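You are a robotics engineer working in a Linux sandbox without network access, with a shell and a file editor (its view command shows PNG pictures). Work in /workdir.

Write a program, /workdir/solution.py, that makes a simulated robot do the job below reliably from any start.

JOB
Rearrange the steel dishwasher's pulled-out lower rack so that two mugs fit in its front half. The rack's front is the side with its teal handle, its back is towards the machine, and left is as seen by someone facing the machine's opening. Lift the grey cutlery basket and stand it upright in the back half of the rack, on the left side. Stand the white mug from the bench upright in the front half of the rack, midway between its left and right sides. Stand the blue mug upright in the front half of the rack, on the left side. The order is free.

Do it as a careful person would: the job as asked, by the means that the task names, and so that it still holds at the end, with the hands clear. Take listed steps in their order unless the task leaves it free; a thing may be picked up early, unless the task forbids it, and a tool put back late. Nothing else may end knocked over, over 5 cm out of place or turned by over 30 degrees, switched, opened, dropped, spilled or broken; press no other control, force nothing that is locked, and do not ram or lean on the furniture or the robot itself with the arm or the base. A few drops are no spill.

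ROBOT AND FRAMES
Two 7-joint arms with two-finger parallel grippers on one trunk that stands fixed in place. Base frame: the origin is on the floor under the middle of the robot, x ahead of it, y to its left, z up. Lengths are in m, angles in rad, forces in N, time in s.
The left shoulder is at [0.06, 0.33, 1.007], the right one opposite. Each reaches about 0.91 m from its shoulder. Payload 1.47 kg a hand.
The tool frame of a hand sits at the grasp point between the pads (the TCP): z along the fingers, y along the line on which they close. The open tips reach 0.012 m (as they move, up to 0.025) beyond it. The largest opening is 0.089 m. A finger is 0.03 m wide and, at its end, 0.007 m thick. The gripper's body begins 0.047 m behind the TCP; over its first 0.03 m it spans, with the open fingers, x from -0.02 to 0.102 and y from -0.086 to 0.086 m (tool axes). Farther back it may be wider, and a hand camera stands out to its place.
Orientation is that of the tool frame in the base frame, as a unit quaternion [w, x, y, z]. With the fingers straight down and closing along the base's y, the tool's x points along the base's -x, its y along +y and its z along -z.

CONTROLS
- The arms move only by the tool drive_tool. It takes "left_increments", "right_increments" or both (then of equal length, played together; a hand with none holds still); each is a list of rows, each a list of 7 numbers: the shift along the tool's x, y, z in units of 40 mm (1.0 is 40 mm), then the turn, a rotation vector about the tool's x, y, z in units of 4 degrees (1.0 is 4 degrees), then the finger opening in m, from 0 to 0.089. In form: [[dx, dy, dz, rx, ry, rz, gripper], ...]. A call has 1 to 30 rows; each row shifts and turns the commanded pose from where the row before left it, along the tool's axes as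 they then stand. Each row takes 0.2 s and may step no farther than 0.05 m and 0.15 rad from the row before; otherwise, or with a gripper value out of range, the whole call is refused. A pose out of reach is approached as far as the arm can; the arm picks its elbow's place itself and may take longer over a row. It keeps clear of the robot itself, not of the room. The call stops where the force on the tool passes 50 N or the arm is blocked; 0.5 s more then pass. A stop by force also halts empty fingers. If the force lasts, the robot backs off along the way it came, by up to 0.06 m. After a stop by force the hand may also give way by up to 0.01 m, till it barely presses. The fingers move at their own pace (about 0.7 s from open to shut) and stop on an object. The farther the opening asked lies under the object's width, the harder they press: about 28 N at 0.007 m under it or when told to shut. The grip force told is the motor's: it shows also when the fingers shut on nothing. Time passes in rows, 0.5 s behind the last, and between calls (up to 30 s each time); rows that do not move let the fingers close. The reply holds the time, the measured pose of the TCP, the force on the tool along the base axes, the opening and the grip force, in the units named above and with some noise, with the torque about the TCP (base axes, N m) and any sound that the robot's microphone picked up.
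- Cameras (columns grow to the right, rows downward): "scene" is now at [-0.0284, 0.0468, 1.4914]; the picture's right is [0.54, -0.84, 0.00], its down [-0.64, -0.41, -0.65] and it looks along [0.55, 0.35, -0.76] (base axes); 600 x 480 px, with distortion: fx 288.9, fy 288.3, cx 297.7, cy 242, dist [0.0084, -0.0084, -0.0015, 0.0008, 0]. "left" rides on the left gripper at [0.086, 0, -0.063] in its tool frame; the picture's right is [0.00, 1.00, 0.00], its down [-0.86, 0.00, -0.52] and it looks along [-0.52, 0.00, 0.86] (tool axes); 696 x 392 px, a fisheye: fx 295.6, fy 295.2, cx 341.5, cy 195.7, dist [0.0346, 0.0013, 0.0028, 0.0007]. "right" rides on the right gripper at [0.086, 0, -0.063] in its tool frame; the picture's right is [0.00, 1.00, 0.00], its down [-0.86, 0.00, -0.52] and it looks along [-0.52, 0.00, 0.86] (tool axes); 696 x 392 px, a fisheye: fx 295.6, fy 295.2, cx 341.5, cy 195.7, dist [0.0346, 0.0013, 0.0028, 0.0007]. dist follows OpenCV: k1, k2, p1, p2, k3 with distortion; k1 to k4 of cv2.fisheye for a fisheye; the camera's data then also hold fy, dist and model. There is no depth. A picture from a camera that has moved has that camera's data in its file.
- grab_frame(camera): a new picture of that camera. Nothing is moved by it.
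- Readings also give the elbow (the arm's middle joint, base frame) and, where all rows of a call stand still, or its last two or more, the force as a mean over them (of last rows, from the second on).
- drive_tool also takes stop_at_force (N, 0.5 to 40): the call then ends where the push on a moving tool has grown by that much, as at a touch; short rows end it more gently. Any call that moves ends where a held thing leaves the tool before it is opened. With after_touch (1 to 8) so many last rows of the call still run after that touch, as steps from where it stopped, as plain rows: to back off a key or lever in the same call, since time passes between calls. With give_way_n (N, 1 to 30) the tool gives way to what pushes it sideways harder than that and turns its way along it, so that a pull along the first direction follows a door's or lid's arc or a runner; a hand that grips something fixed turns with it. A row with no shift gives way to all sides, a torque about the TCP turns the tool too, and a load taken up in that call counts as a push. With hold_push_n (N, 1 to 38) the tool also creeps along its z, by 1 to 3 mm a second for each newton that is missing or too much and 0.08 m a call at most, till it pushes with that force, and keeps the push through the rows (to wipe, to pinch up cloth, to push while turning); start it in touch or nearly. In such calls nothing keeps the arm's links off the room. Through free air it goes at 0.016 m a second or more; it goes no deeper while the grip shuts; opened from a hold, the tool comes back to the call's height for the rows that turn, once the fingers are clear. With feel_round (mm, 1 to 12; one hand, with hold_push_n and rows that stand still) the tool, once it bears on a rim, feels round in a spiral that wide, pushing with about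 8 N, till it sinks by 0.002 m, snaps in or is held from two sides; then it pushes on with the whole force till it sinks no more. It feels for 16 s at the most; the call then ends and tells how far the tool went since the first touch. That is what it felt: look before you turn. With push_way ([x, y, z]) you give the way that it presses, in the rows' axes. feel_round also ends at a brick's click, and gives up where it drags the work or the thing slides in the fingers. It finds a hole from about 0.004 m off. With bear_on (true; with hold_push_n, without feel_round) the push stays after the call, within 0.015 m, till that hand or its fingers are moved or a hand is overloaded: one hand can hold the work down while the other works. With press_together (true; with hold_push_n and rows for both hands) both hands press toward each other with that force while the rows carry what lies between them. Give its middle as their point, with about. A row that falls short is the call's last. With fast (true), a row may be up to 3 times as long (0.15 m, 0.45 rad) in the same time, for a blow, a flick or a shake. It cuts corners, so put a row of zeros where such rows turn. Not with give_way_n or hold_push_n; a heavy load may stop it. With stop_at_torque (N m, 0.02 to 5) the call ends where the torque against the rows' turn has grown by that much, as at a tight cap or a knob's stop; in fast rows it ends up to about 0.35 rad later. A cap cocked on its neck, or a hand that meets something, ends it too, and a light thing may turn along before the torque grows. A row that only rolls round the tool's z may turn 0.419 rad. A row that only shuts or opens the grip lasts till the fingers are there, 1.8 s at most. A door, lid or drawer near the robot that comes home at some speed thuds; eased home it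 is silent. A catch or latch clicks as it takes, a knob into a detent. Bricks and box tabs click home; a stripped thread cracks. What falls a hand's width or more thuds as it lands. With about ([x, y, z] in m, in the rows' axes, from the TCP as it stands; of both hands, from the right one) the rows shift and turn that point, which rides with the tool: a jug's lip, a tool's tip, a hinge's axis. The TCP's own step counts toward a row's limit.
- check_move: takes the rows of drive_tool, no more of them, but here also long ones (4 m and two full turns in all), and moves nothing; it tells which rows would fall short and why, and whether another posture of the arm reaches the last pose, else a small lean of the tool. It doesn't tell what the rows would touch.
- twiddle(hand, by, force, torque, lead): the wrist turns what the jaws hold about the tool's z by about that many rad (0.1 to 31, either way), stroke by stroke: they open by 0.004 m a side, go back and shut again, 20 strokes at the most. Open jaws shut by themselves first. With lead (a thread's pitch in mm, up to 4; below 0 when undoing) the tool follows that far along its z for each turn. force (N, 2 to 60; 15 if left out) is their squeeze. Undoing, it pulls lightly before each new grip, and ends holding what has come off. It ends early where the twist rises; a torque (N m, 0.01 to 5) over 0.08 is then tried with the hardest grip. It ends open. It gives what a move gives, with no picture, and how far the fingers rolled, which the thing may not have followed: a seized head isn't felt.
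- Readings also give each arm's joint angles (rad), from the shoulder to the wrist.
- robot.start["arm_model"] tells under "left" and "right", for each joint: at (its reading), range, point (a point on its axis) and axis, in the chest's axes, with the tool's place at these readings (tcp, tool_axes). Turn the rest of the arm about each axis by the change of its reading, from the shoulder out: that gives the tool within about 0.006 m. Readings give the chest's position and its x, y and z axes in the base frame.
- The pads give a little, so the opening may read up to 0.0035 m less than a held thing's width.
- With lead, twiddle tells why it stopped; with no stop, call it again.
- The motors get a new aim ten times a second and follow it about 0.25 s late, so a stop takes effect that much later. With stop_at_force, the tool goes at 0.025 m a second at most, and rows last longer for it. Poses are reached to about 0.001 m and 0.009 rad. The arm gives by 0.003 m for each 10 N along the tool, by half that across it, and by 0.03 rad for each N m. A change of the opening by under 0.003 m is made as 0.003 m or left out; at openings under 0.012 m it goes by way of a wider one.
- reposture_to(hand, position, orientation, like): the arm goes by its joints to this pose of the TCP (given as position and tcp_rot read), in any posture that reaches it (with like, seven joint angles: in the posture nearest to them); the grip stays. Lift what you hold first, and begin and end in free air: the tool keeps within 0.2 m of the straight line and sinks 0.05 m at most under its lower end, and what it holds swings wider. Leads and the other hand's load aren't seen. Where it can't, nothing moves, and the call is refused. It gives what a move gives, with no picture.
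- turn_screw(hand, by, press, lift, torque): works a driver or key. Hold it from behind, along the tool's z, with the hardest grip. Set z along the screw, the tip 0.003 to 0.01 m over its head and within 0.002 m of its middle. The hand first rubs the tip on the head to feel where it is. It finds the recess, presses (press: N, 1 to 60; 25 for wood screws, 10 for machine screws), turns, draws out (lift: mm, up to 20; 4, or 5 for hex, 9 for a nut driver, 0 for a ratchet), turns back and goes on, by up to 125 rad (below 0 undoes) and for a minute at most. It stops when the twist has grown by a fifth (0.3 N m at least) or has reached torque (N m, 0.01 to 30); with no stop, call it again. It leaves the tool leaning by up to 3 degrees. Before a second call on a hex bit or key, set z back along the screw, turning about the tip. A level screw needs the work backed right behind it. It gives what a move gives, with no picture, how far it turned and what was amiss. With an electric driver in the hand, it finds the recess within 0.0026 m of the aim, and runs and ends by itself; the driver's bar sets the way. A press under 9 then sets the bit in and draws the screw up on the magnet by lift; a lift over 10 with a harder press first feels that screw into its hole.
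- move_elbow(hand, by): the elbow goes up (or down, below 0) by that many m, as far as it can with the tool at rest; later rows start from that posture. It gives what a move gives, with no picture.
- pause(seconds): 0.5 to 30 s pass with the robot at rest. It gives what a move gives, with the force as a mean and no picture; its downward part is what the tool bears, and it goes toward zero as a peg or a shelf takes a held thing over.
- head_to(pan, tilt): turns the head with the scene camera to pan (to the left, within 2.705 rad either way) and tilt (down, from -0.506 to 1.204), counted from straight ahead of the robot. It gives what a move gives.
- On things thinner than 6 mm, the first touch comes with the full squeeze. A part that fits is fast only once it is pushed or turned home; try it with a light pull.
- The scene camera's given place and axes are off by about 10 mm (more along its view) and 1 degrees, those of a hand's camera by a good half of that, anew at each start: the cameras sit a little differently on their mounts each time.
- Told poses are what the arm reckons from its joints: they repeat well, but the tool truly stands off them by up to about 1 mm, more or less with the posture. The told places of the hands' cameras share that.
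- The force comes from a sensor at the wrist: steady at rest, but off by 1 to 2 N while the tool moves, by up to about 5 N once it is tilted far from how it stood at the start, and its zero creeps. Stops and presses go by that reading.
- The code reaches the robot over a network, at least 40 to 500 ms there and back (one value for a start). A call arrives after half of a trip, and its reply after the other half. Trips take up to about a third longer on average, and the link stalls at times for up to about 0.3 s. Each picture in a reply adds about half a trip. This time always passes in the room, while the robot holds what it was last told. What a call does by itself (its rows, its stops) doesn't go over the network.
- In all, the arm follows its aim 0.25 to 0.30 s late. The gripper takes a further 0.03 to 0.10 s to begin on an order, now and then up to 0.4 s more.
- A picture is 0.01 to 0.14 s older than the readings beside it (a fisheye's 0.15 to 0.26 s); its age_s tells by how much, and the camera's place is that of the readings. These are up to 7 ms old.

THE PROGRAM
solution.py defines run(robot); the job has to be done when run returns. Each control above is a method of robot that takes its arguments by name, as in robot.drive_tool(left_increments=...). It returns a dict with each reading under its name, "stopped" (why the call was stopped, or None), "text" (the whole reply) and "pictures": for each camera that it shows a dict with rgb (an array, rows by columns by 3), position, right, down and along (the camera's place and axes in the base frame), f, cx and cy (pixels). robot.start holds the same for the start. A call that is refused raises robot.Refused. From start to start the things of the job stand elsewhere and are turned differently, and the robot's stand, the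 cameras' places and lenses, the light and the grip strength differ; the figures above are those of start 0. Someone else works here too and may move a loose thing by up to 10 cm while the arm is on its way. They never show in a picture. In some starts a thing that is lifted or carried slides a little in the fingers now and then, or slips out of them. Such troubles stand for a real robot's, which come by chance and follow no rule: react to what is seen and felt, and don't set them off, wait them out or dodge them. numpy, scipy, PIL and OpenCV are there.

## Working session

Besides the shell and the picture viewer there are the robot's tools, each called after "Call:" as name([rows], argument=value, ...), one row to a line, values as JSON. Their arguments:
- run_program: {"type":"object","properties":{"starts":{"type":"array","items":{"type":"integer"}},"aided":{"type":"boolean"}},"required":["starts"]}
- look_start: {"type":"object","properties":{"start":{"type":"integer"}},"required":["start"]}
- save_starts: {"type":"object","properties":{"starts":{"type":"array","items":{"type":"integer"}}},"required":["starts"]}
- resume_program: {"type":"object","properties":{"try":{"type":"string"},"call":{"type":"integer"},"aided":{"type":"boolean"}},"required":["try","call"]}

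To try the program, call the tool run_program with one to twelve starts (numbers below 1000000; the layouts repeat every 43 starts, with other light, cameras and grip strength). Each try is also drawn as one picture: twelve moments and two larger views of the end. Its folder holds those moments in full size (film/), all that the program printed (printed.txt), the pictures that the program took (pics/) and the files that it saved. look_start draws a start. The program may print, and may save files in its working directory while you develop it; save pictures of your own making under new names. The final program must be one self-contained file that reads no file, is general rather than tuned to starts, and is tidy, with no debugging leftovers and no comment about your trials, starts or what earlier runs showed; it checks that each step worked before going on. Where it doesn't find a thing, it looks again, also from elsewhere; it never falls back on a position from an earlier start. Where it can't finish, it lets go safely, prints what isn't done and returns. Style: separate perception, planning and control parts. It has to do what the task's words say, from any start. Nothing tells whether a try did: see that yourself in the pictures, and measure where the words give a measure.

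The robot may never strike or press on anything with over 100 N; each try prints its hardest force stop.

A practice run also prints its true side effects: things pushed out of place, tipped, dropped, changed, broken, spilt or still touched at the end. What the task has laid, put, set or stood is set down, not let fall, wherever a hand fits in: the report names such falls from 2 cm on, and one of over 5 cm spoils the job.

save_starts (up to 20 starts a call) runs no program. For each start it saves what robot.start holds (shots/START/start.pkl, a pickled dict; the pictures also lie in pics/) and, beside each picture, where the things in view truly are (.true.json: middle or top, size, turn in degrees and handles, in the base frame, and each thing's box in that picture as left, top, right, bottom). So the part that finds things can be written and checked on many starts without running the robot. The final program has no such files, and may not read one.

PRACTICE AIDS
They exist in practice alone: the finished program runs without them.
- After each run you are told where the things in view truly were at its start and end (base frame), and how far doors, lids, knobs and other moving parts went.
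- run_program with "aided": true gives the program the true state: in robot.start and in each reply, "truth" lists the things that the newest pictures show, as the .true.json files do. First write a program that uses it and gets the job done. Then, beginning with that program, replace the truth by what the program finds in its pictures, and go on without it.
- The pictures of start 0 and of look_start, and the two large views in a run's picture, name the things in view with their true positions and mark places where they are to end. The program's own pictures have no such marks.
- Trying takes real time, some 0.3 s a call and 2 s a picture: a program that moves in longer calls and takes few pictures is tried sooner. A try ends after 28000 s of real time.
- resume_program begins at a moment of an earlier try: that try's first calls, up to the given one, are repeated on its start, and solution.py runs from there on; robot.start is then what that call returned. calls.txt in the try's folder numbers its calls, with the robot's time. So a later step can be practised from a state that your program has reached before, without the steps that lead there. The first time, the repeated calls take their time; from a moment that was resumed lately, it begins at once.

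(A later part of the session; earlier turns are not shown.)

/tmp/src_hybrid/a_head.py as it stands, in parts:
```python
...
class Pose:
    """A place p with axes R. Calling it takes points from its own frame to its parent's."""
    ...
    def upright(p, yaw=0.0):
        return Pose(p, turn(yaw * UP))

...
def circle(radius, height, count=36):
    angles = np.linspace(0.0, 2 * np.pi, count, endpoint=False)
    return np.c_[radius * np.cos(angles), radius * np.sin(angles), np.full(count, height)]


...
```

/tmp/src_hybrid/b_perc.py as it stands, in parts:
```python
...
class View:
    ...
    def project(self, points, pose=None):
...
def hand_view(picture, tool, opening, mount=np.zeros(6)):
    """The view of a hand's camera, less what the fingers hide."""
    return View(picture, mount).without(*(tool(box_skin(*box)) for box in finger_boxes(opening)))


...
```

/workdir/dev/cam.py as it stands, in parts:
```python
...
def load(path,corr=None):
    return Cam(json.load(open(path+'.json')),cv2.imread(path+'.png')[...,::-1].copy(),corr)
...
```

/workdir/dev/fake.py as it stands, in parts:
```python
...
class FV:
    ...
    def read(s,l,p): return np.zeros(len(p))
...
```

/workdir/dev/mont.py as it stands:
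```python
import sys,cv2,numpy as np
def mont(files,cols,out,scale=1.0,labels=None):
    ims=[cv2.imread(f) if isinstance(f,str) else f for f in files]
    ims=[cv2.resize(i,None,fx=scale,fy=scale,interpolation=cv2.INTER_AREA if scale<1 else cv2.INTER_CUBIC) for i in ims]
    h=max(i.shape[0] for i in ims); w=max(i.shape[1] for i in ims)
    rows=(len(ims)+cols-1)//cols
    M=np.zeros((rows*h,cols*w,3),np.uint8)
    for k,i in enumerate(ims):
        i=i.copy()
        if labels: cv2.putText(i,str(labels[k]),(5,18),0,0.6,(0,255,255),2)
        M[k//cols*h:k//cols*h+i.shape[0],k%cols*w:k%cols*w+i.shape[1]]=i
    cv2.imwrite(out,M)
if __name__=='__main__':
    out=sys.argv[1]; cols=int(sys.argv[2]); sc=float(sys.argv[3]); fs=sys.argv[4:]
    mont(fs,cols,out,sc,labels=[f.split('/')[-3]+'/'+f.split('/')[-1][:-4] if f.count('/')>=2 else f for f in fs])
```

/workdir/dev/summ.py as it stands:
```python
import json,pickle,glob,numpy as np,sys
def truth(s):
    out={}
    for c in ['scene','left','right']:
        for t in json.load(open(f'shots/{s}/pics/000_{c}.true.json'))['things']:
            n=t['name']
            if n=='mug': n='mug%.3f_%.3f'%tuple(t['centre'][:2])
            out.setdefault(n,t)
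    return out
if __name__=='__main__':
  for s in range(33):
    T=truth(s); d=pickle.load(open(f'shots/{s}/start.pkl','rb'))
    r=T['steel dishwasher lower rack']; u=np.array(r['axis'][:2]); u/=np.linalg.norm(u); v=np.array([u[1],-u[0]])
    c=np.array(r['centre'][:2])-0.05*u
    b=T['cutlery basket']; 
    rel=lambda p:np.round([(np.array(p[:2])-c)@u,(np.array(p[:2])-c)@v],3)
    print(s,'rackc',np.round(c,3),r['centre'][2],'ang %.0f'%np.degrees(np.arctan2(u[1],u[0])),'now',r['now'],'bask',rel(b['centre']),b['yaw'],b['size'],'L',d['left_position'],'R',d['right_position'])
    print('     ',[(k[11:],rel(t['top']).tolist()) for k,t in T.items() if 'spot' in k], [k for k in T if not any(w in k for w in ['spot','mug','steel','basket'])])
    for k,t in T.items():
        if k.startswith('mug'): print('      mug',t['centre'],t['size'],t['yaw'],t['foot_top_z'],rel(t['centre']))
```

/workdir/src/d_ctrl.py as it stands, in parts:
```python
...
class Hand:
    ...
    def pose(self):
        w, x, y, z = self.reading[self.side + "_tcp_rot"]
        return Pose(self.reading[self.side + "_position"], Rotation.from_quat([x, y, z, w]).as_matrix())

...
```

View /workdir/runs/014_start1/film.png

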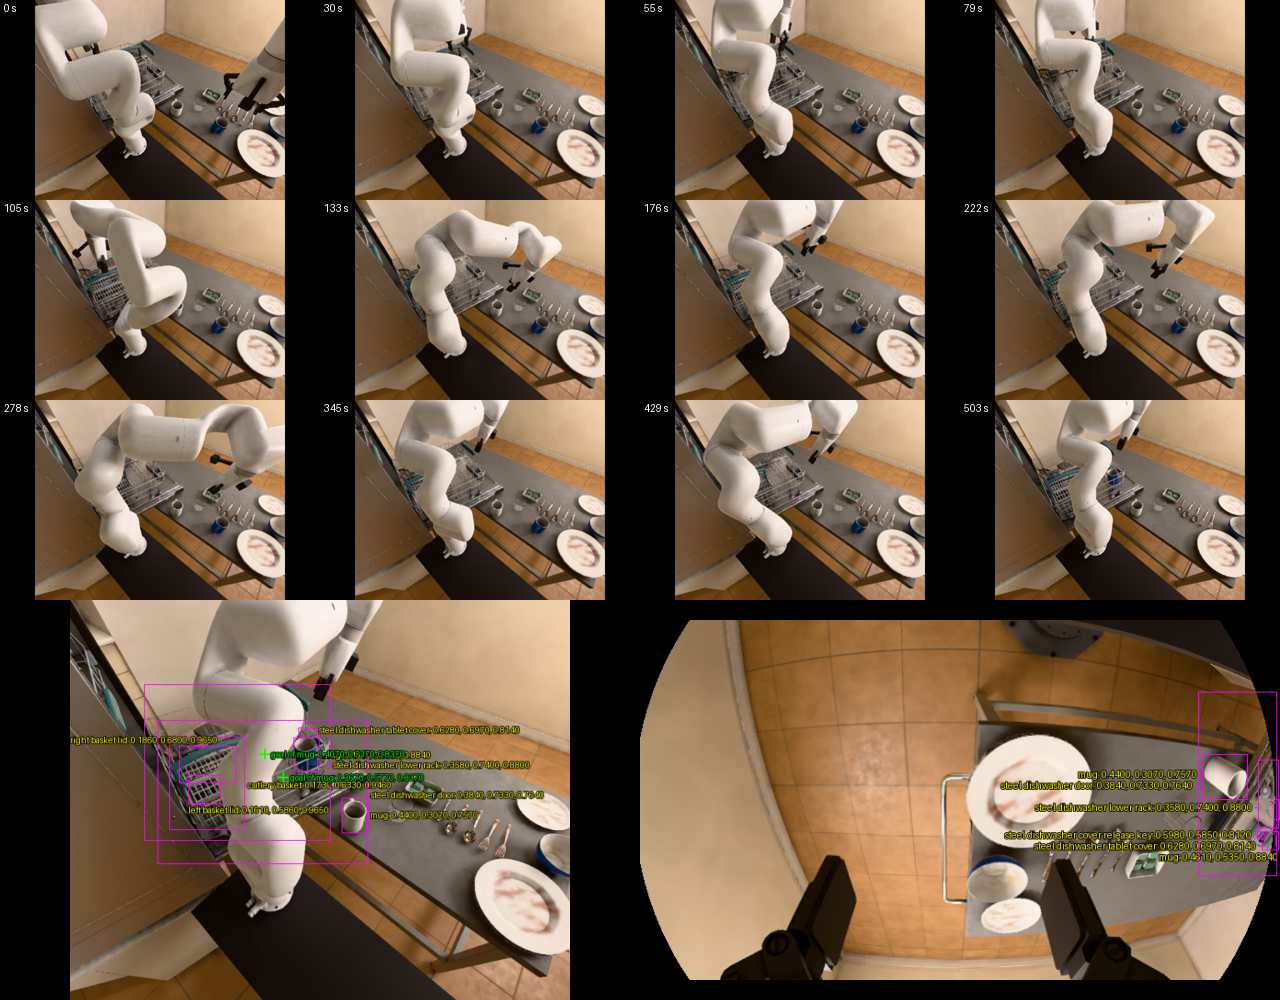

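```bash
cd /workdir && cat >> dev/load.py <<'EOF'
def load_log(run):
    L=pickle.load(open(glob.glob(f'runs/{run:03d}_*')[0]+'/log.pkl','rb'))
    for e in L:
        e['pic']['rgb']=cv2.imdecode(e['pic']['rgb'],1); e['tool']=Pose(*e['tool'])
        for k in ('rack','grip'): e[k]=None if e[k] is None else Pose(*e[k])
    return L
def view_of(e,mount=None):
    v=hand_view(e['pic'],e['tool'],e['opening'],e['mount'] if mount is None else mount); v.rgb=e['pic']['rgb']; return v
def things(e,name):
    out=[]
    for t in e['truth'] or []:
        if t['name']=='mug'==name: out.append(Pose.upright([*t['centre'][:2],t['foot_top_z'][0]],np.radians(t['yaw']))@Pose([-0.019,0,0]))
        if t['name']=='cutlery basket' and name=='basket': out.append(Pose.upright([*t['centre'][:2],t['foot_top_z'][0]],np.radians(t['yaw']-90)))
        if t['name'].endswith('lower rack') and name=='rack': out.append(Pose.upright([*t['centre'][:2],0.837],np.radians(-15))@Pose([-0.0495,0,0]))
    return out
def crop(v,point,size,clouds=(),out=400):
    c=v.project(point); r=max(12,int(size/np.linalg.norm(point-v.pose.p)*v.focal[0])); s=out/(2*r)
    A=np.array([[s,0,out/2-s*c[0]],[0,s,out/2-s*c[1]]]); im=cv2.warpAffine(v.rgb[...,::-1].copy(),A,(out,out),flags=cv2.INTER_CUBIC)
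    for cl,col in zip(clouds,[(0,0,255),(0,255,0),(255,255,0),(0,255,255)]*3):
        for p in v.project(cl).reshape(-1,2)@A[:,:2].T+A[:,2]: cv2.circle(im,(int(round(p[0])),int(round(p[1]))),1,col,-1)
    return im
from mont import mont
EOF
cat > dev/t15.py <<'EOF'
exec(open('dev/load.py').read())
L=load_log(14); ims=[]
for i,k in ((12,0),(13,0),(14,0),(12,1),(52,1),(53,1),(54,1),(55,2),(57,2),(58,2)):
    e=L[i]; v=view_of(e); ms=things(e,'mug'); m=min(ms,key=lambda m:abs(m.p[1]-(0.29,0.0,0.56)[k]))
    ims.append(crop(v,m([0,0,0.08]),0.085,[m(circle(0.039,0.095,24)),m(circle(0.0335,0.095,24))],out=320))
mont(ims,5,'v/a.png')
EOF
python3 dev/t15.py
```

```text
(no output)
```

View /workdir/v/a.png

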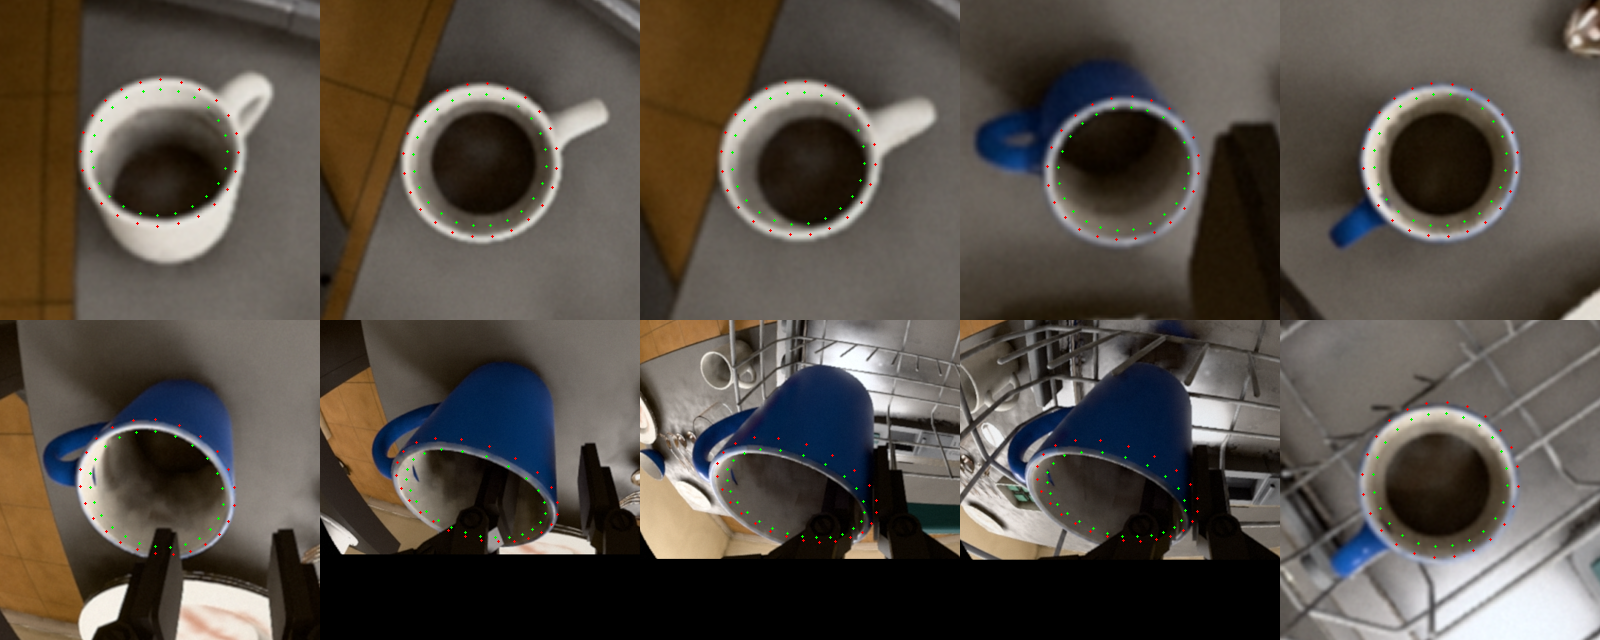

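```bash
cd /workdir && ls && cat mk.sh && wc -l src/*.py dev/*.py && cat src/a_head.py
```

```text
dev
fk.sh
mk.sh
pics
runs
shots
solution.py
src
start0
v
#!/bin/bash
cd /workdir; if [ "$1" = final ]; then cat src/*.py > solution.py; else cat src/*.py dev/aid.py $@ > solution.py; fi; python3 -c "import ast;ast.parse(open('solution.py').read())"; wc -l solution.py
   234 src/a_head.py
   319 src/b_perc.py
   216 src/c_plan.py
    91 src/d_ctrl.py
   277 src/e_job.py
    58 dev/aid.py
    44 dev/base.py
    59 dev/cam.py
    27 dev/e1.py
    22 dev/e2.py
    22 dev/e3.py
    28 dev/e4.py
    58 dev/e5.py
    14 dev/e6.py
    10 dev/e7.py
    66 dev/fake.py
    26 dev/kin.py
    45 dev/load.py
    15 dev/mont.py
    28 dev/room.py
    20 dev/summ.py
     9 dev/t1.py
    12 dev/t10.py
    20 dev/t11.py
    30 dev/t12.py
    18 dev/t13.py
     6 dev/t14.py
     6 dev/t15.py
    24 dev/t2.py
    33 dev/t3.py
    53 dev/t4.py
    36 dev/t5.py
    19 dev/t6.py
    20 dev/t7.py
     7 dev/t8.py
     5 dev/t9.py
  1977 total
"""Moves the cutlery basket to the back of the dishwasher's lower rack and stands two mugs in front.

The left hand does the work and all the close looking; the right one is parked out of its way.
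The parts below are: geometry, shapes of the things, perception, planning, control and the job.
"""
from copy import copy
from dataclasses import dataclass
from itertools import product

import cv2
import numpy as np
from scipy.ndimage import gaussian_filter1d, maximum_filter
from scipy.optimize import least_squares
from scipy.spatial.transform import Rotation


class Trouble(Exception):
    """A step did not work out; the message says how."""


# ======================================================================================
# Geometry
# ======================================================================================

UP = np.array([0.0, 0.0, 1.0])


def unit(vectors):
    return vectors / (np.linalg.norm(vectors, axis=-1, keepdims=True) + 1e-12)


def wrap(angle):
    return (angle + np.pi) % (2 * np.pi) - np.pi


def turn(rotation_vector):
    return Rotation.from_rotvec(rotation_vector).as_matrix()


def turn_vector(matrix):
    return Rotation.from_matrix(matrix).as_rotvec()


class Pose:
    """A place p with axes R. Calling it takes points from its own frame to its parent's."""

    def __init__(self, p=(0.0, 0.0, 0.0), R=None):
        self.p = np.array(p, float)
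        self.R = np.eye(3) if R is None else np.array(R, float)

    @staticmethod
    def upright(p, yaw=0.0):
        return Pose(p, turn(yaw * UP))

    @staticmethod
    def fingers_down(p, yaw, lean=0.0):
        """A tool pose with its camera toward yaw; lean tips the fingers that way."""
        return Pose(p, turn(yaw * UP) @ np.diag([1.0, -1.0, -1.0]) @ turn([0.0, lean, 0.0]))

    def __call__(self, points):
        return np.asarray(points, float) @ self.R.T + self.p

    def __matmul__(self, other):
        return Pose(self(other.p), self.R @ other.R)

    def inverse(self):
        return Pose(-self.p @ self.R, self.R.T)

    def shifted(self, shift):
        """Shifted along the parent's axes."""
        return Pose(self.p + shift, self.R)

    def nudged(self, change):
        """Shifted by change[:3] along, and turned by change[3:] about, its own axes."""
        return self @ Pose(change[:3], turn(change[3:]))

    @property
    def yaw(self):
        return np.arctan2(self.R[1, 0], self.R[0, 0])

    @property
    def tilt(self):
        return np.arccos(np.clip(self.R[2, 2], -1.0, 1.0))


def distance(one, other):
    return np.linalg.norm(one.p - other.p)


def between(start, goal, share):
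    return Pose(start.p + share * (goal.p - start.p), start.R @ turn(share * turn_vector(start.R.T @ goal.R)))


def in_steps(start, path, shift, spin):
    """Poses along the path from the start on, no more than this shift and this spin apart."""
    for goal in path:
        count = 1 + int(max(distance(start, goal) / shift, np.linalg.norm(turn_vector(start.R.T @ goal.R)) / spin))
        yield from (between(start, goal, share) for share in np.arange(1, count + 1) / count)
        start = goal


def along_segments(segments, spacing):
    """Points along straight segments, and the direction at each."""
    points, directions = [], []
    for start, end in np.array(segments, float):
        count = max(2, int(round(np.linalg.norm(end - start) / spacing)) + 1)
        points.append(np.linspace(start, end, count))
        directions.append(np.tile(unit(end - start), (count, 1)))
    return np.vstack(points), np.vstack(directions)


def circle(radius, height, count=36):
    angles = np.linspace(0.0, 2 * np.pi, count, endpoint=False)
    return np.c_[radius * np.cos(angles), radius * np.sin(angles), np.full(count, height)]


def box_skin(low, high, spacing=0.012):
    """Points all over the faces of a box."""
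    axes = [np.linspace(a, b, max(2, int((b - a) / spacing) + 2)) for a, b in zip(low, high)]
    grid = np.stack(np.meshgrid(*axes), -1).reshape(-1, 3)
    return grid[(np.isclose(grid, low) | np.isclose(grid, high)).any(axis=1)]


def gap_to_boxes(points, boxes):
    """The least distance from any point to any box (low, high); below 0 if one lies inside."""
    gap = np.inf
    for low, high in boxes:
        beyond = np.maximum(low - points, points - high)
        distance = np.linalg.norm(np.maximum(beyond, 0.0), axis=1) + np.minimum(beyond.max(axis=1), 0.0)
        gap = min(gap, distance.min(initial=np.inf))
    return gap


# ======================================================================================
# Shapes of the things
# ======================================================================================

@dataclass
class Lines:
    """Thin strokes by which a thing is known in a picture."""
    points: np.ndarray
    along: np.ndarray
    width: float
    may_be_dark: bool = False


# The rack's frame lies in the middle of its floor: x toward its front, y to the right as seen
# by someone facing the machine, z up.
RACK_HEIGHT = 0.837
BENCH_Z = -0.127
DOOR_Z = -0.054
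TINE_ROWS_X = (-0.146, -0.0553, 0.0553, 0.146)
TINE_HEIGHT = 0.07
CROSS_WIRES_X = TINE_ROWS_X + (-0.2145, -0.185, -0.015, 0.015, 0.185, 0.2145)
LONG_WIRES_Y = (-0.235, -0.195, -0.078, 0.0, 0.109, 0.195, 0.235)
RAILS_Z = (0.0715, 0.131)
RACK_SIDE = 0.2565
RACK_END = 0.254
RACK_WIRES = Lines(*along_segments(
    [((x, -0.22, -0.002), (x, 0.22, -0.002)) for x in CROSS_WIRES_X]
    + [((-0.2, y, -0.002), (0.2, y, -0.002)) for y in LONG_WIRES_Y]
    + [((-0.19, y, z), (0.19, y, z)) for y in (-RACK_SIDE, RACK_SIDE) for z in RAILS_Z], 0.015),
    width=0.0035, may_be_dark=True)
RACK_GRIP = along_segments([((0.26, -0.07, 0.185), (0.26, 0.07, 0.185))], 0.01)[0]


def rack_skin():
    """Points on what stands up from the rack's floor, and on the door's side beneath it."""
    outline = [(RACK_END, -0.21), (RACK_END, 0.21), (0.21, RACK_SIDE), (-RACK_END, RACK_SIDE),
               (-RACK_END, -RACK_SIDE), (0.21, -RACK_SIDE), (RACK_END, -0.21)]
    walls = [((*a, z), (*b, z)) for a, b in zip(outline, outline[1:]) for z in (0.03, 0.1, *RAILS_Z)]
    tines = [((x, y, 0.0), (x, y - 0.014, TINE_HEIGHT))
             for x in TINE_ROWS_X for y in 0.218 - 0.0302 * np.arange(15)]
    door = [((-0.22, y, z), (0.4, y, z)) for y in (-0.3, 0.3) for z in (-0.06, -0.035)]
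    wheels = [((-0.22, y, 0.0), (0.22, y, 0.0)) for y in (-0.275, 0.275)]
    return np.vstack([along_segments(walls + tines + door + wheels, 0.008)[0],
                      box_skin((0.25, -0.085, 0.16), (0.272, 0.085, 0.205))])


RACK_SKIN = rack_skin()

# The basket's frame lies in the middle of its foot, with x along its handle. Two slots across
# its underside take a pair of tine rows.
LID_Z = 0.129
BASKET_HANDLE_Z = 0.212
BASKET_BARS = Lines(*along_segments(
    [((x, side * 0.022, LID_Z), (x, side * 0.073, LID_Z))
     for x in np.linspace(-0.098, 0.098, 14) for side in (-1, 1)]
    + [((-0.09, y, LID_Z), (0.09, y, LID_Z)) for y in (-0.047, 0.047)], 0.015), width=0.004)
BASKET_HANDLE = Lines(*along_segments(
    [((-0.108, 0.0, BASKET_HANDLE_Z), (0.108, 0.0, BASKET_HANDLE_Z))], 0.004), width=0.019)
BASKET_BODY_SKIN = box_skin((-0.114, -0.09, 0.0), (0.114, 0.09, LID_Z + 0.003))
BASKET_HANDLE_SKIN = box_skin((-0.114, -0.01, 0.19), (0.114, 0.01, 0.219))

# A mug's frame lies in the middle of its foot, with x toward its handle.
MUG_RADIUS = 0.039
MUG_HEIGHT = 0.095
MUG_WALL_RADIUS = 0.0353
MUG_RIM = Lines(circle(0.037, MUG_HEIGHT, 48), np.cross(UP, circle(1.0, 0.0, 48)), width=0.0045)
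MUG_HANDLE_TOP = np.array([[0.045, 0, 0.084], [0.051, 0, 0.085], [0.057, 0, 0.083],
                           [0.063, 0, 0.079], [0.069, 0, 0.072]])
MUG_HANDLE_BOX = (np.array([MUG_RADIUS, -0.007, 0.02]), np.array([0.078, 0.007, 0.087]))
MUG_BODY_SKIN = np.vstack([circle(MUG_RADIUS, z) for z in np.linspace(0.0, MUG_HEIGHT, 8)])
MUG_SKIN = np.vstack([MUG_BODY_SKIN, box_skin(*MUG_HANDLE_BOX)])

# The arm and its hand.
SHOULDER = np.array([0.06, 0.33, 1.007])
WRIST_BEHIND_TOOL = 0.247
WRIST_OFFSET = 0.076
ARM_REACH = (0.152, 0.628)
FULL_OPENING = 0.089
CAMERA_IN_TOOL = np.array([0.086, 0.0, -0.063])


def finger_boxes(opening):
    """Boxes round the two fingers and their links, in the tool's frame."""
    tip = 0.025 - 0.013 * (opening / FULL_OPENING) ** 2
    boxes = []
    for half_width, thickness, back, front in ((0.015, 0.012, tip - 0.035, tip),
                                               (0.02, 0.025, -0.047, tip - 0.035),
                                               (0.02, 0.042, -0.08, -0.047)):
        for side in (-1, 1):
            inner, outer = sorted((side * opening / 2, side * (opening / 2 + thickness)))
            boxes.append((np.array([-half_width, inner, back]), np.array([half_width, outer, front])))
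    return boxes


def hand_boxes(opening):
    """The fingers, the camera and the gripper's body."""
    return finger_boxes(opening) + [(np.array([-0.02, -0.04, -0.1]), np.array([0.102, 0.04, -0.047])),
                                    (np.array([-0.042, -0.06, -0.3]), np.array([0.05, 0.06, -0.075]))]
```

```bash
cd /workdir && cat src/b_perc.py
```

```text
# ======================================================================================
# Perception
# ======================================================================================

class View:
    """A picture with its camera. `mount` corrects where the camera sits on the hand."""

    def __init__(self, picture, mount=np.zeros(6)):
        axes = np.array([picture["right"], picture["down"], picture["along"]], float).T
        self.told = Pose(picture["position"], Rotation.from_matrix(axes).as_matrix())
        self.pose = self.told.nudged(mount)
        self.focal = np.array([picture["f"], picture.get("fy", picture["f"])])
        self.centre = np.array([picture["cx"], picture["cy"]])
        self.distortion = np.array(picture.get("dist", np.zeros(5)), float)
        self.fisheye = picture.get("model") == "fisheye"
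        rgb = cv2.GaussianBlur(np.asarray(picture["rgb"], np.float32), (0, 0), 0.6)
        red, green, blue = np.moveaxis(rgb, -1, 0)
        level = rgb.max(axis=-1) + 12.0
        self.shade = np.log(rgb.mean(axis=-1) + 15.0)
        self.teal = np.clip((np.minimum(green, blue) - red - 0.7 * abs(green - blue)) / level * 6 - 0.1, 0, 1)
        self.blue = np.clip((blue - np.maximum(red, green)) / level * 5 - 0.7, 0, 1)
        self.colourful = (level - 12.0 - rgb.min(axis=-1)) / level
        self.open = np.zeros(self.shade.shape, np.float32)
        self.open[2:-2, 2:-2] = 1.0
        if self.fisheye:
            rows, columns = np.indices(self.shade.shape)
            self.open *= np.hypot(columns - self.centre[0], rows - self.centre[1]) < 0.475 * rgb.shape[1]

    def project(self, points, pose=None):
        pose = pose or self.pose
        x, y, z = np.moveaxis((points - pose.p) @ pose.R, -1, 0)
        k = self.distortion
        if self.fisheye:
            radius = np.hypot(x, y) + 1e-12
            angle = np.arctan2(radius, z)
            scale = angle * np.polyval([*k[3::-1], 1.0], angle ** 2) / radius
            flat = np.stack([x * scale, y * scale], -1)
        else:
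            x, y = (np.clip(c / np.maximum(z, 1e-6), -1.6, 1.6) for c in (x, y))
            r2 = x * x + y * y
            scale = np.polyval([k[4], k[1], k[0], 1.0], r2)
            flat = np.stack([x * scale + 2 * k[2] * x * y + k[3] * (r2 + 2 * x * x),
                             y * scale + 2 * k[3] * x * y + k[2] * (r2 + 2 * y * y)], -1)
        return flat * self.focal + self.centre

    def read(self, layer, points):
        """The values of a layer of the picture at these points; nan where they are out of sight."""
        pixels = self.project(points).astype(np.float32)
        flat = pixels.reshape(len(pixels), -1, 2)
        values, seen = (cv2.remap(image, flat, None, cv2.INTER_LINEAR) for image in (layer, self.open))
        return np.where(seen > 0.99, values, np.nan).reshape(pixels.shape[:-1])

    def without(self, *clouds):
        """This view with the outlines of these point clouds counted as out of sight."""
        other = copy(self)
        other.open = self.open.copy()
        for cloud in clouds:
            outline = cv2.convexHull(self.project(cloud).astype(np.int32))
            cv2.fillConvexPoly(other.open, outline, 0.0)
            cv2.polylines(other.open, [outline], True, 0.0, 5)
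        return other

    def taken_from(self, pose):
        other = copy(self)
        other.pose = pose
        return other


def hand_view(picture, tool, opening, mount=np.zeros(6)):
    """The view of a hand's camera, less what the fingers hide."""
    return View(picture, mount).without(*(tool(box_skin(*box)) for box in finger_boxes(opening)))


def mean_seen(values, least=1):
    seen = values[~np.isnan(values)]
    return seen.mean() if len(seen) >= least else np.nan


def best_of(choices):
    """The best of (score, choice) pairs."""
    return max(choices, key=lambda choice: choice[0])[1]


def sweep(view, lines, frame, half, layer=None, cap=0.25, step=0.002):
    """Slides the lines over the frame's x and y, by up to `half`, and scores how well they show.

    Returns the local bests as (score, pose), the best first.
    """
    layer = view.shade if layer is None else layer
    gap = 1.15 * lines.width
    span = (np.array(half) / step).astype(int)
    pad = np.ceil((abs(lines.points[:, :2]).max(axis=0) + gap) / step).astype(int) + 1
    xs, ys = (step * np.arange(-n, n + 1) for n in span + pad)
    total = np.zeros(2 * span + 1, np.float32)

    def window(plane, point):
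        i, j = np.round(point[:2] / step).astype(int) + pad
        return plane[i:i + total.shape[0], j:j + total.shape[1]]

    def ridge(plane, point, offset):
        return window(plane, point) - (window(plane, point + offset) + window(plane, point - offset)) / 2

    for z in np.unique(lines.points[:, 2]):
        plane = view.read(layer, frame(np.stack(np.meshgrid(xs, ys, [z], indexing="ij"), -1)[:, :, 0]))
        level = lines.points[:, 2] == z
        for point, along in zip(lines.points[level], lines.along[level]):
            across = ridge(plane, point, gap * np.cross(UP, along))
            if lines.may_be_dark:
                across = np.maximum(across, -0.7 * across)
            evidence = np.clip(across, -cap / 2, cap)
            if layer is view.shade:
                evidence -= np.minimum(abs(ridge(plane, point, gap * along)), cap)
            total += np.nan_to_num(evidence)
    total /= cap * len(lines.points)
    peaks = np.argwhere(total == maximum_filter(total, 7))
    peaks = peaks[np.argsort(-total[tuple(peaks.T)])[:12]]
    return [(total[tuple(at)], frame @ Pose([*((at - span) * step), 0.0])) for at in peaks]


def trace(view, lines, pose, reach):
    """Looks across each point of the lines for the stroke, up to `reach` to either side.

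    Returns which points are in sight and which were found, with the pixel found and the
    direction across the stroke in the picture.
    """
    step, blur = 0.0004, 0.42 * lines.width
    points, along = pose(lines.points), lines.along @ pose.R.T
    across = unit(np.cross(along, points - view.pose.p))
    count, margin = int(reach / step), int(2.5 * blur / step)
    offsets = step * np.arange(-count - margin, count + margin + 1)
    strip = points[:, None] + offsets[:, None] * across[:, None]
    profile = np.mean([view.read(view.shade, strip + t * along[:, None]) for t in (-0.002, 0.0, 0.002)], axis=0)
    seen = ~np.isnan(profile).any(axis=1)
    profile = np.nan_to_num(profile - profile[:, [count + margin]])
    response = -gaussian_filter1d(profile, blur / step, order=2, mode="nearest")[:, margin:-margin] * (blur / step) ** 2
    if lines.may_be_dark:
        response = np.maximum(response, -0.7 * response)
    best = response.argmax(axis=1)
    found = seen & (best > 0) & (best < 2 * count) & (response.max(axis=1) > 0.02)
    pixels = view.project(strip[np.arange(len(best)), best + margin])
    run = unit(view.project(points + 0.002 * along) - view.project(points))
    return seen, found, pixels, np.c_[-run[:, 1], run[:, 0]]


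@dataclass
class Fit:
    pose: Pose
    support: float
    coverage: float
    mount: np.ndarray


def align(views, lines, pose, freedom, pivot=None, reaches=(0.005, 0.003, 0.002), mount_freedom=None):
    """Fits the lines to the pictures, starting from `pose`.

    `freedom` tells how far the thing may be off along and about the axes of `pivot` (by default
    its own). With `mount_freedom`, the camera's seat on the hand is fitted too.
    """
    pivot = pivot or pose
    local = pivot.inverse() @ pose
    scale = np.r_[freedom, np.zeros(6) if mount_freedom is None else mount_freedom]
    free = scale > 0

    def state(x):
        change = np.zeros(12)
        change[free] = x * scale[free]
        cameras = [view.pose if mount_freedom is None else view.told.nudged(change[6:]) for view in views]
        return pivot.nudged(change[:6]) @ local, cameras, change[6:]

    def misses(x, traces):
        """How far, in mm, each stroke found lies from where it is expected."""
        now, cameras, _ = state(x)
        parts = []
        for view, camera, (_, found, pixels, across) in zip(views, cameras, traces):
            points = now(lines.points[found])
            error = ((view.project(points, camera) - pixels[found]) * across[found]).sum(axis=1)
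            parts.append(1000 * error * np.linalg.norm(points - camera.p, axis=1) / view.focal[0])
        return np.concatenate(parts)

    x, cameras = np.zeros(free.sum()), [view.pose for view in views]
    for reach in reaches:
        traces = [trace(view.taken_from(camera), lines, pose, reach) for view, camera in zip(views, cameras)]
        x = least_squares(lambda x: np.r_[misses(x, traces), 0.3 * x], x, loss="cauchy", f_scale=200 * reach + 0.2).x
        pose, cameras, mount = state(x)
    seen = sum(in_sight.sum() for in_sight, *_ in traces)
    hits = (abs(misses(x, traces)) < 1.0).sum()
    return Fit(pose, hits / max(seen, 1), seen / len(views) / len(lines.points), mount)


LEVEL_FREEDOM = (0.01, 0.01, 0.0, 0.0, 0.0, 0.03)


def wire_direction(view):
    """The direction, up to quarter turns, in which most strokes run at the height of the rack."""
    steps = np.arange(-0.35, 0.35, 0.002)
    grid = np.stack(np.meshgrid(steps, steps, [0.0], indexing="ij"), -1)[:, :, 0]
    centre = [*(view.pose.p + 0.25 * view.pose.R[:, 2])[:2], RACK_HEIGHT]

    def order(yaw):
        plane = view.read(view.shade, Pose.upright(centre, yaw)(grid))
        total = 0.0
        for rows in (plane, plane.T):
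            ridges = np.nan_to_num(np.clip(2 * rows[2:-2] - rows[:-4] - rows[4:], -0.4, 0.4))
            total += (ridges.mean(axis=1) ** 2).sum()
        return total

    return max(np.radians(np.arange(0.0, 90.0)), key=order), centre


def grip_evidence(views, rack):
    """How teal the pictures are where the rack's handle would be."""
    shares = [mean_seen(view.read(cv2.dilate(view.teal, np.ones((9, 9))), rack(RACK_GRIP)), 4) for view in views]
    return np.nanmax([0.0, *shares])


def spot_rack(view, other_views=()):
    """The rack's rough pose from a picture that shows a part of its floor, or None."""
    yaw, centre = wire_direction(view)
    choices = []
    for quarter in range(4):
        frame = Pose.upright(centre, yaw + quarter * np.pi / 2)
        for score, pose in sweep(view, RACK_WIRES, frame, (0.36, 0.36), cap=0.15)[:3]:
            choices.append((score * (1.0 + 0.5 * grip_evidence([view, *other_views], pose)), pose))
    fit = align([view], RACK_WIRES, best_of(choices), (0.01, 0.01, 0.006, 0.015, 0.015, 0.03))
    print('DBG spot', round(fit.support, 2), round(fit.coverage, 2))
    if fit.support < 0.25 or fit.coverage < 0.15:
        return None
    return Pose.upright([*fit.pose.p[:2], RACK_HEIGHT], fit.pose.yaw)


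def survey_rack(views, rough):
    """Fits the rack and the camera's seat on the hand to pictures taken with the hand turned differently."""
    peaks = [sweep(view, RACK_WIRES, rough, (0.07, 0.05), cap=0.15) for view in views]
    fits = []
    for _, guess in peaks[0][:3]:
        shifted = []
        for view, choices in zip(views, peaks):
            near = next((pose for _, pose in choices if distance(pose, guess) < 0.028), guess)
            shifted.append(view.taken_from(view.pose.shifted(guess.p - near.p)))
        fits.append(align(shifted, RACK_WIRES, guess, LEVEL_FREEDOM, reaches=(0.007, 0.005, 0.003, 0.002),
                          mount_freedom=(0.006, 0.006, 0.006, 0.01, 0.01, 0.01)))
    print('DBG survey', [round(f.support, 2) for f in fits])
    return max(fits, key=lambda fit: fit.support)


def track_rack(view, rack):
    """The rack's pose now: it rolls along its rails at a light push."""
    guess = best_of(sweep(view, RACK_WIRES, rack, (0.1, 0.0), cap=0.15))
    fit = align([view], RACK_WIRES, guess, (0.005, 0.0, 0.0, 0.0, 0.0, 0.0))
    print('DBG track', round(fit.support, 2), round(fit.coverage, 2), (rack.inverse() @ fit.pose).p.round(4))
    return fit.pose if fit.support > 0.4 and fit.coverage > 0.1 else rack


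def find_basket(view, frame, half, yaws=(0.0,)):
    """The basket's pose within `half` of the frame's origin and turned by about one of `yaws`, or None."""
    rough = best_of([sweep(view, BASKET_HANDLE, frame @ Pose.upright((0, 0, 0), yaw), half, view.teal, cap=0.5)[0]
                     for yaw in yaws])
    lids = view.without(rough(BASKET_HANDLE_SKIN))
    guesses = [pose for _, pose in sweep(lids, BASKET_BARS, rough, (0.024, 0.008), step=0.001)[:3]]
    fits = [align([lids], BASKET_BARS, guess, (0.004, 0.004, 0.006, 0.03, 0.03, 0.08)) for guess in guesses]
    fit = max(fits, key=lambda fit: fit.support)
    teal = mean_seen(view.read(view.teal, fit.pose(BASKET_HANDLE.points)), 10)
    print('DBG basket', [round(f.support, 2) for f in fits], round(fit.coverage, 2), round(teal, 2), (rough.inverse() @ fit.pose).p.round(4))
    return fit.pose if fit.support > 0.5 and fit.coverage > 0.25 and teal > 0.4 else None


SLIDE_FREEDOM = (0.01, 0.001, 0.01, 0.02, 0.15, 0.02)


def track_held(view, lines, pose, tool):
    """The pose of a held thing, which may have slid and swung between the pads, or None."""
    guesses = [tool.nudged([x, 0, z, 0, swing, 0]) @ tool.inverse() @ pose
               for x, z, swing in [(0, 0, 0), (0, 0.008, 0), (0, 0.016, 0), (0, 0.004, 0.12), (0, 0.004, -0.12)]]
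    fits = [align([view], lines, guess, SLIDE_FREEDOM, pivot=tool, reaches=(0.006, 0.004, 0.002)) for guess in guesses]
    fit = max(fits, key=lambda fit: fit.support)
    print('DBG held', [round(f.support, 2) for f in fits], round(fit.coverage, 2))
    return fit.pose if fit.support > 0.5 and fit.coverage > 0.25 else None


def blueness(view, mug):
    """How blue the side of a mug is that faces the camera, its rim's edge included."""
    wall = mug(MUG_BODY_SKIN)
    outward = unit((wall - mug.p) * [1, 1, 0])
    facing = (unit(view.pose.p - wall) * outward).sum(axis=1) > 0.15
    return mean_seen(view.read(view.blue, wall[facing]), 8) if facing.sum() > 8 else np.nan


def find_rims(view, frame, half):
    """Fits of the upright mugs that stand on the frame's plane within `half` of its origin."""
    fits = []
    for score, guess in sweep(view, MUG_RIM, frame, half)[:6]:
        if score > 0.15 and all(distance(guess, fit.pose) > 1.5 * MUG_RADIUS for fit in fits):
            fit = align([view], MUG_RIM, guess, (0.005, 0.005, 0.0, 0.0, 0.0, 0.0))
            print('DBG rim', fit.pose.p.round(3), round(score, 2), round(fit.support, 2), round(fit.coverage, 2), round(blueness(view, fit.pose), 2))
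            if score > 0.35 * fit.coverage and fit.support > 0.5 and fit.coverage > 0.5:
                fits.append(fit)
    return fits


def turn_to_handle(view, mug, colour):
    """The mug's pose with x toward its handle, from a picture taken above it; None if none of this colour shows."""
    bearings = np.radians(np.arange(0.0, 360.0, 2.0))
    poses = [Pose.upright(mug.p, bearing) for bearing in bearings]
    layer = view.blue if colour == "blue" else view.shade - 2 * view.blue
    middle, left, right = (view.read(layer, np.array([pose(MUG_HANDLE_TOP + [0, y, 0]) for pose in poses]))
                           for y in (0.0, 0.012, -0.012))
    contrast = np.nan_to_num(np.clip(middle - np.maximum(left, right), -0.2, 0.5)).mean(axis=1)
    contrast = gaussian_filter1d(contrast, 1.5, mode="wrap")
    print('DBG handle', colour, round(contrast.max(), 2), np.degrees(bearings[contrast.argmax()]))
    return poses[contrast.argmax()] if contrast.max() > 0.1 else None


def clutter_layer(view):
    """Marks what is not bare, grey bench: edges and colours."""
    smooth = cv2.GaussianBlur(view.shade, (0, 0), 0.8)
    busy = (np.hypot(*np.gradient(smooth)) > 0.035) | (view.colourful > 0.35)
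    return cv2.dilate(busy.astype(np.float32), np.ones((7, 7)))
```

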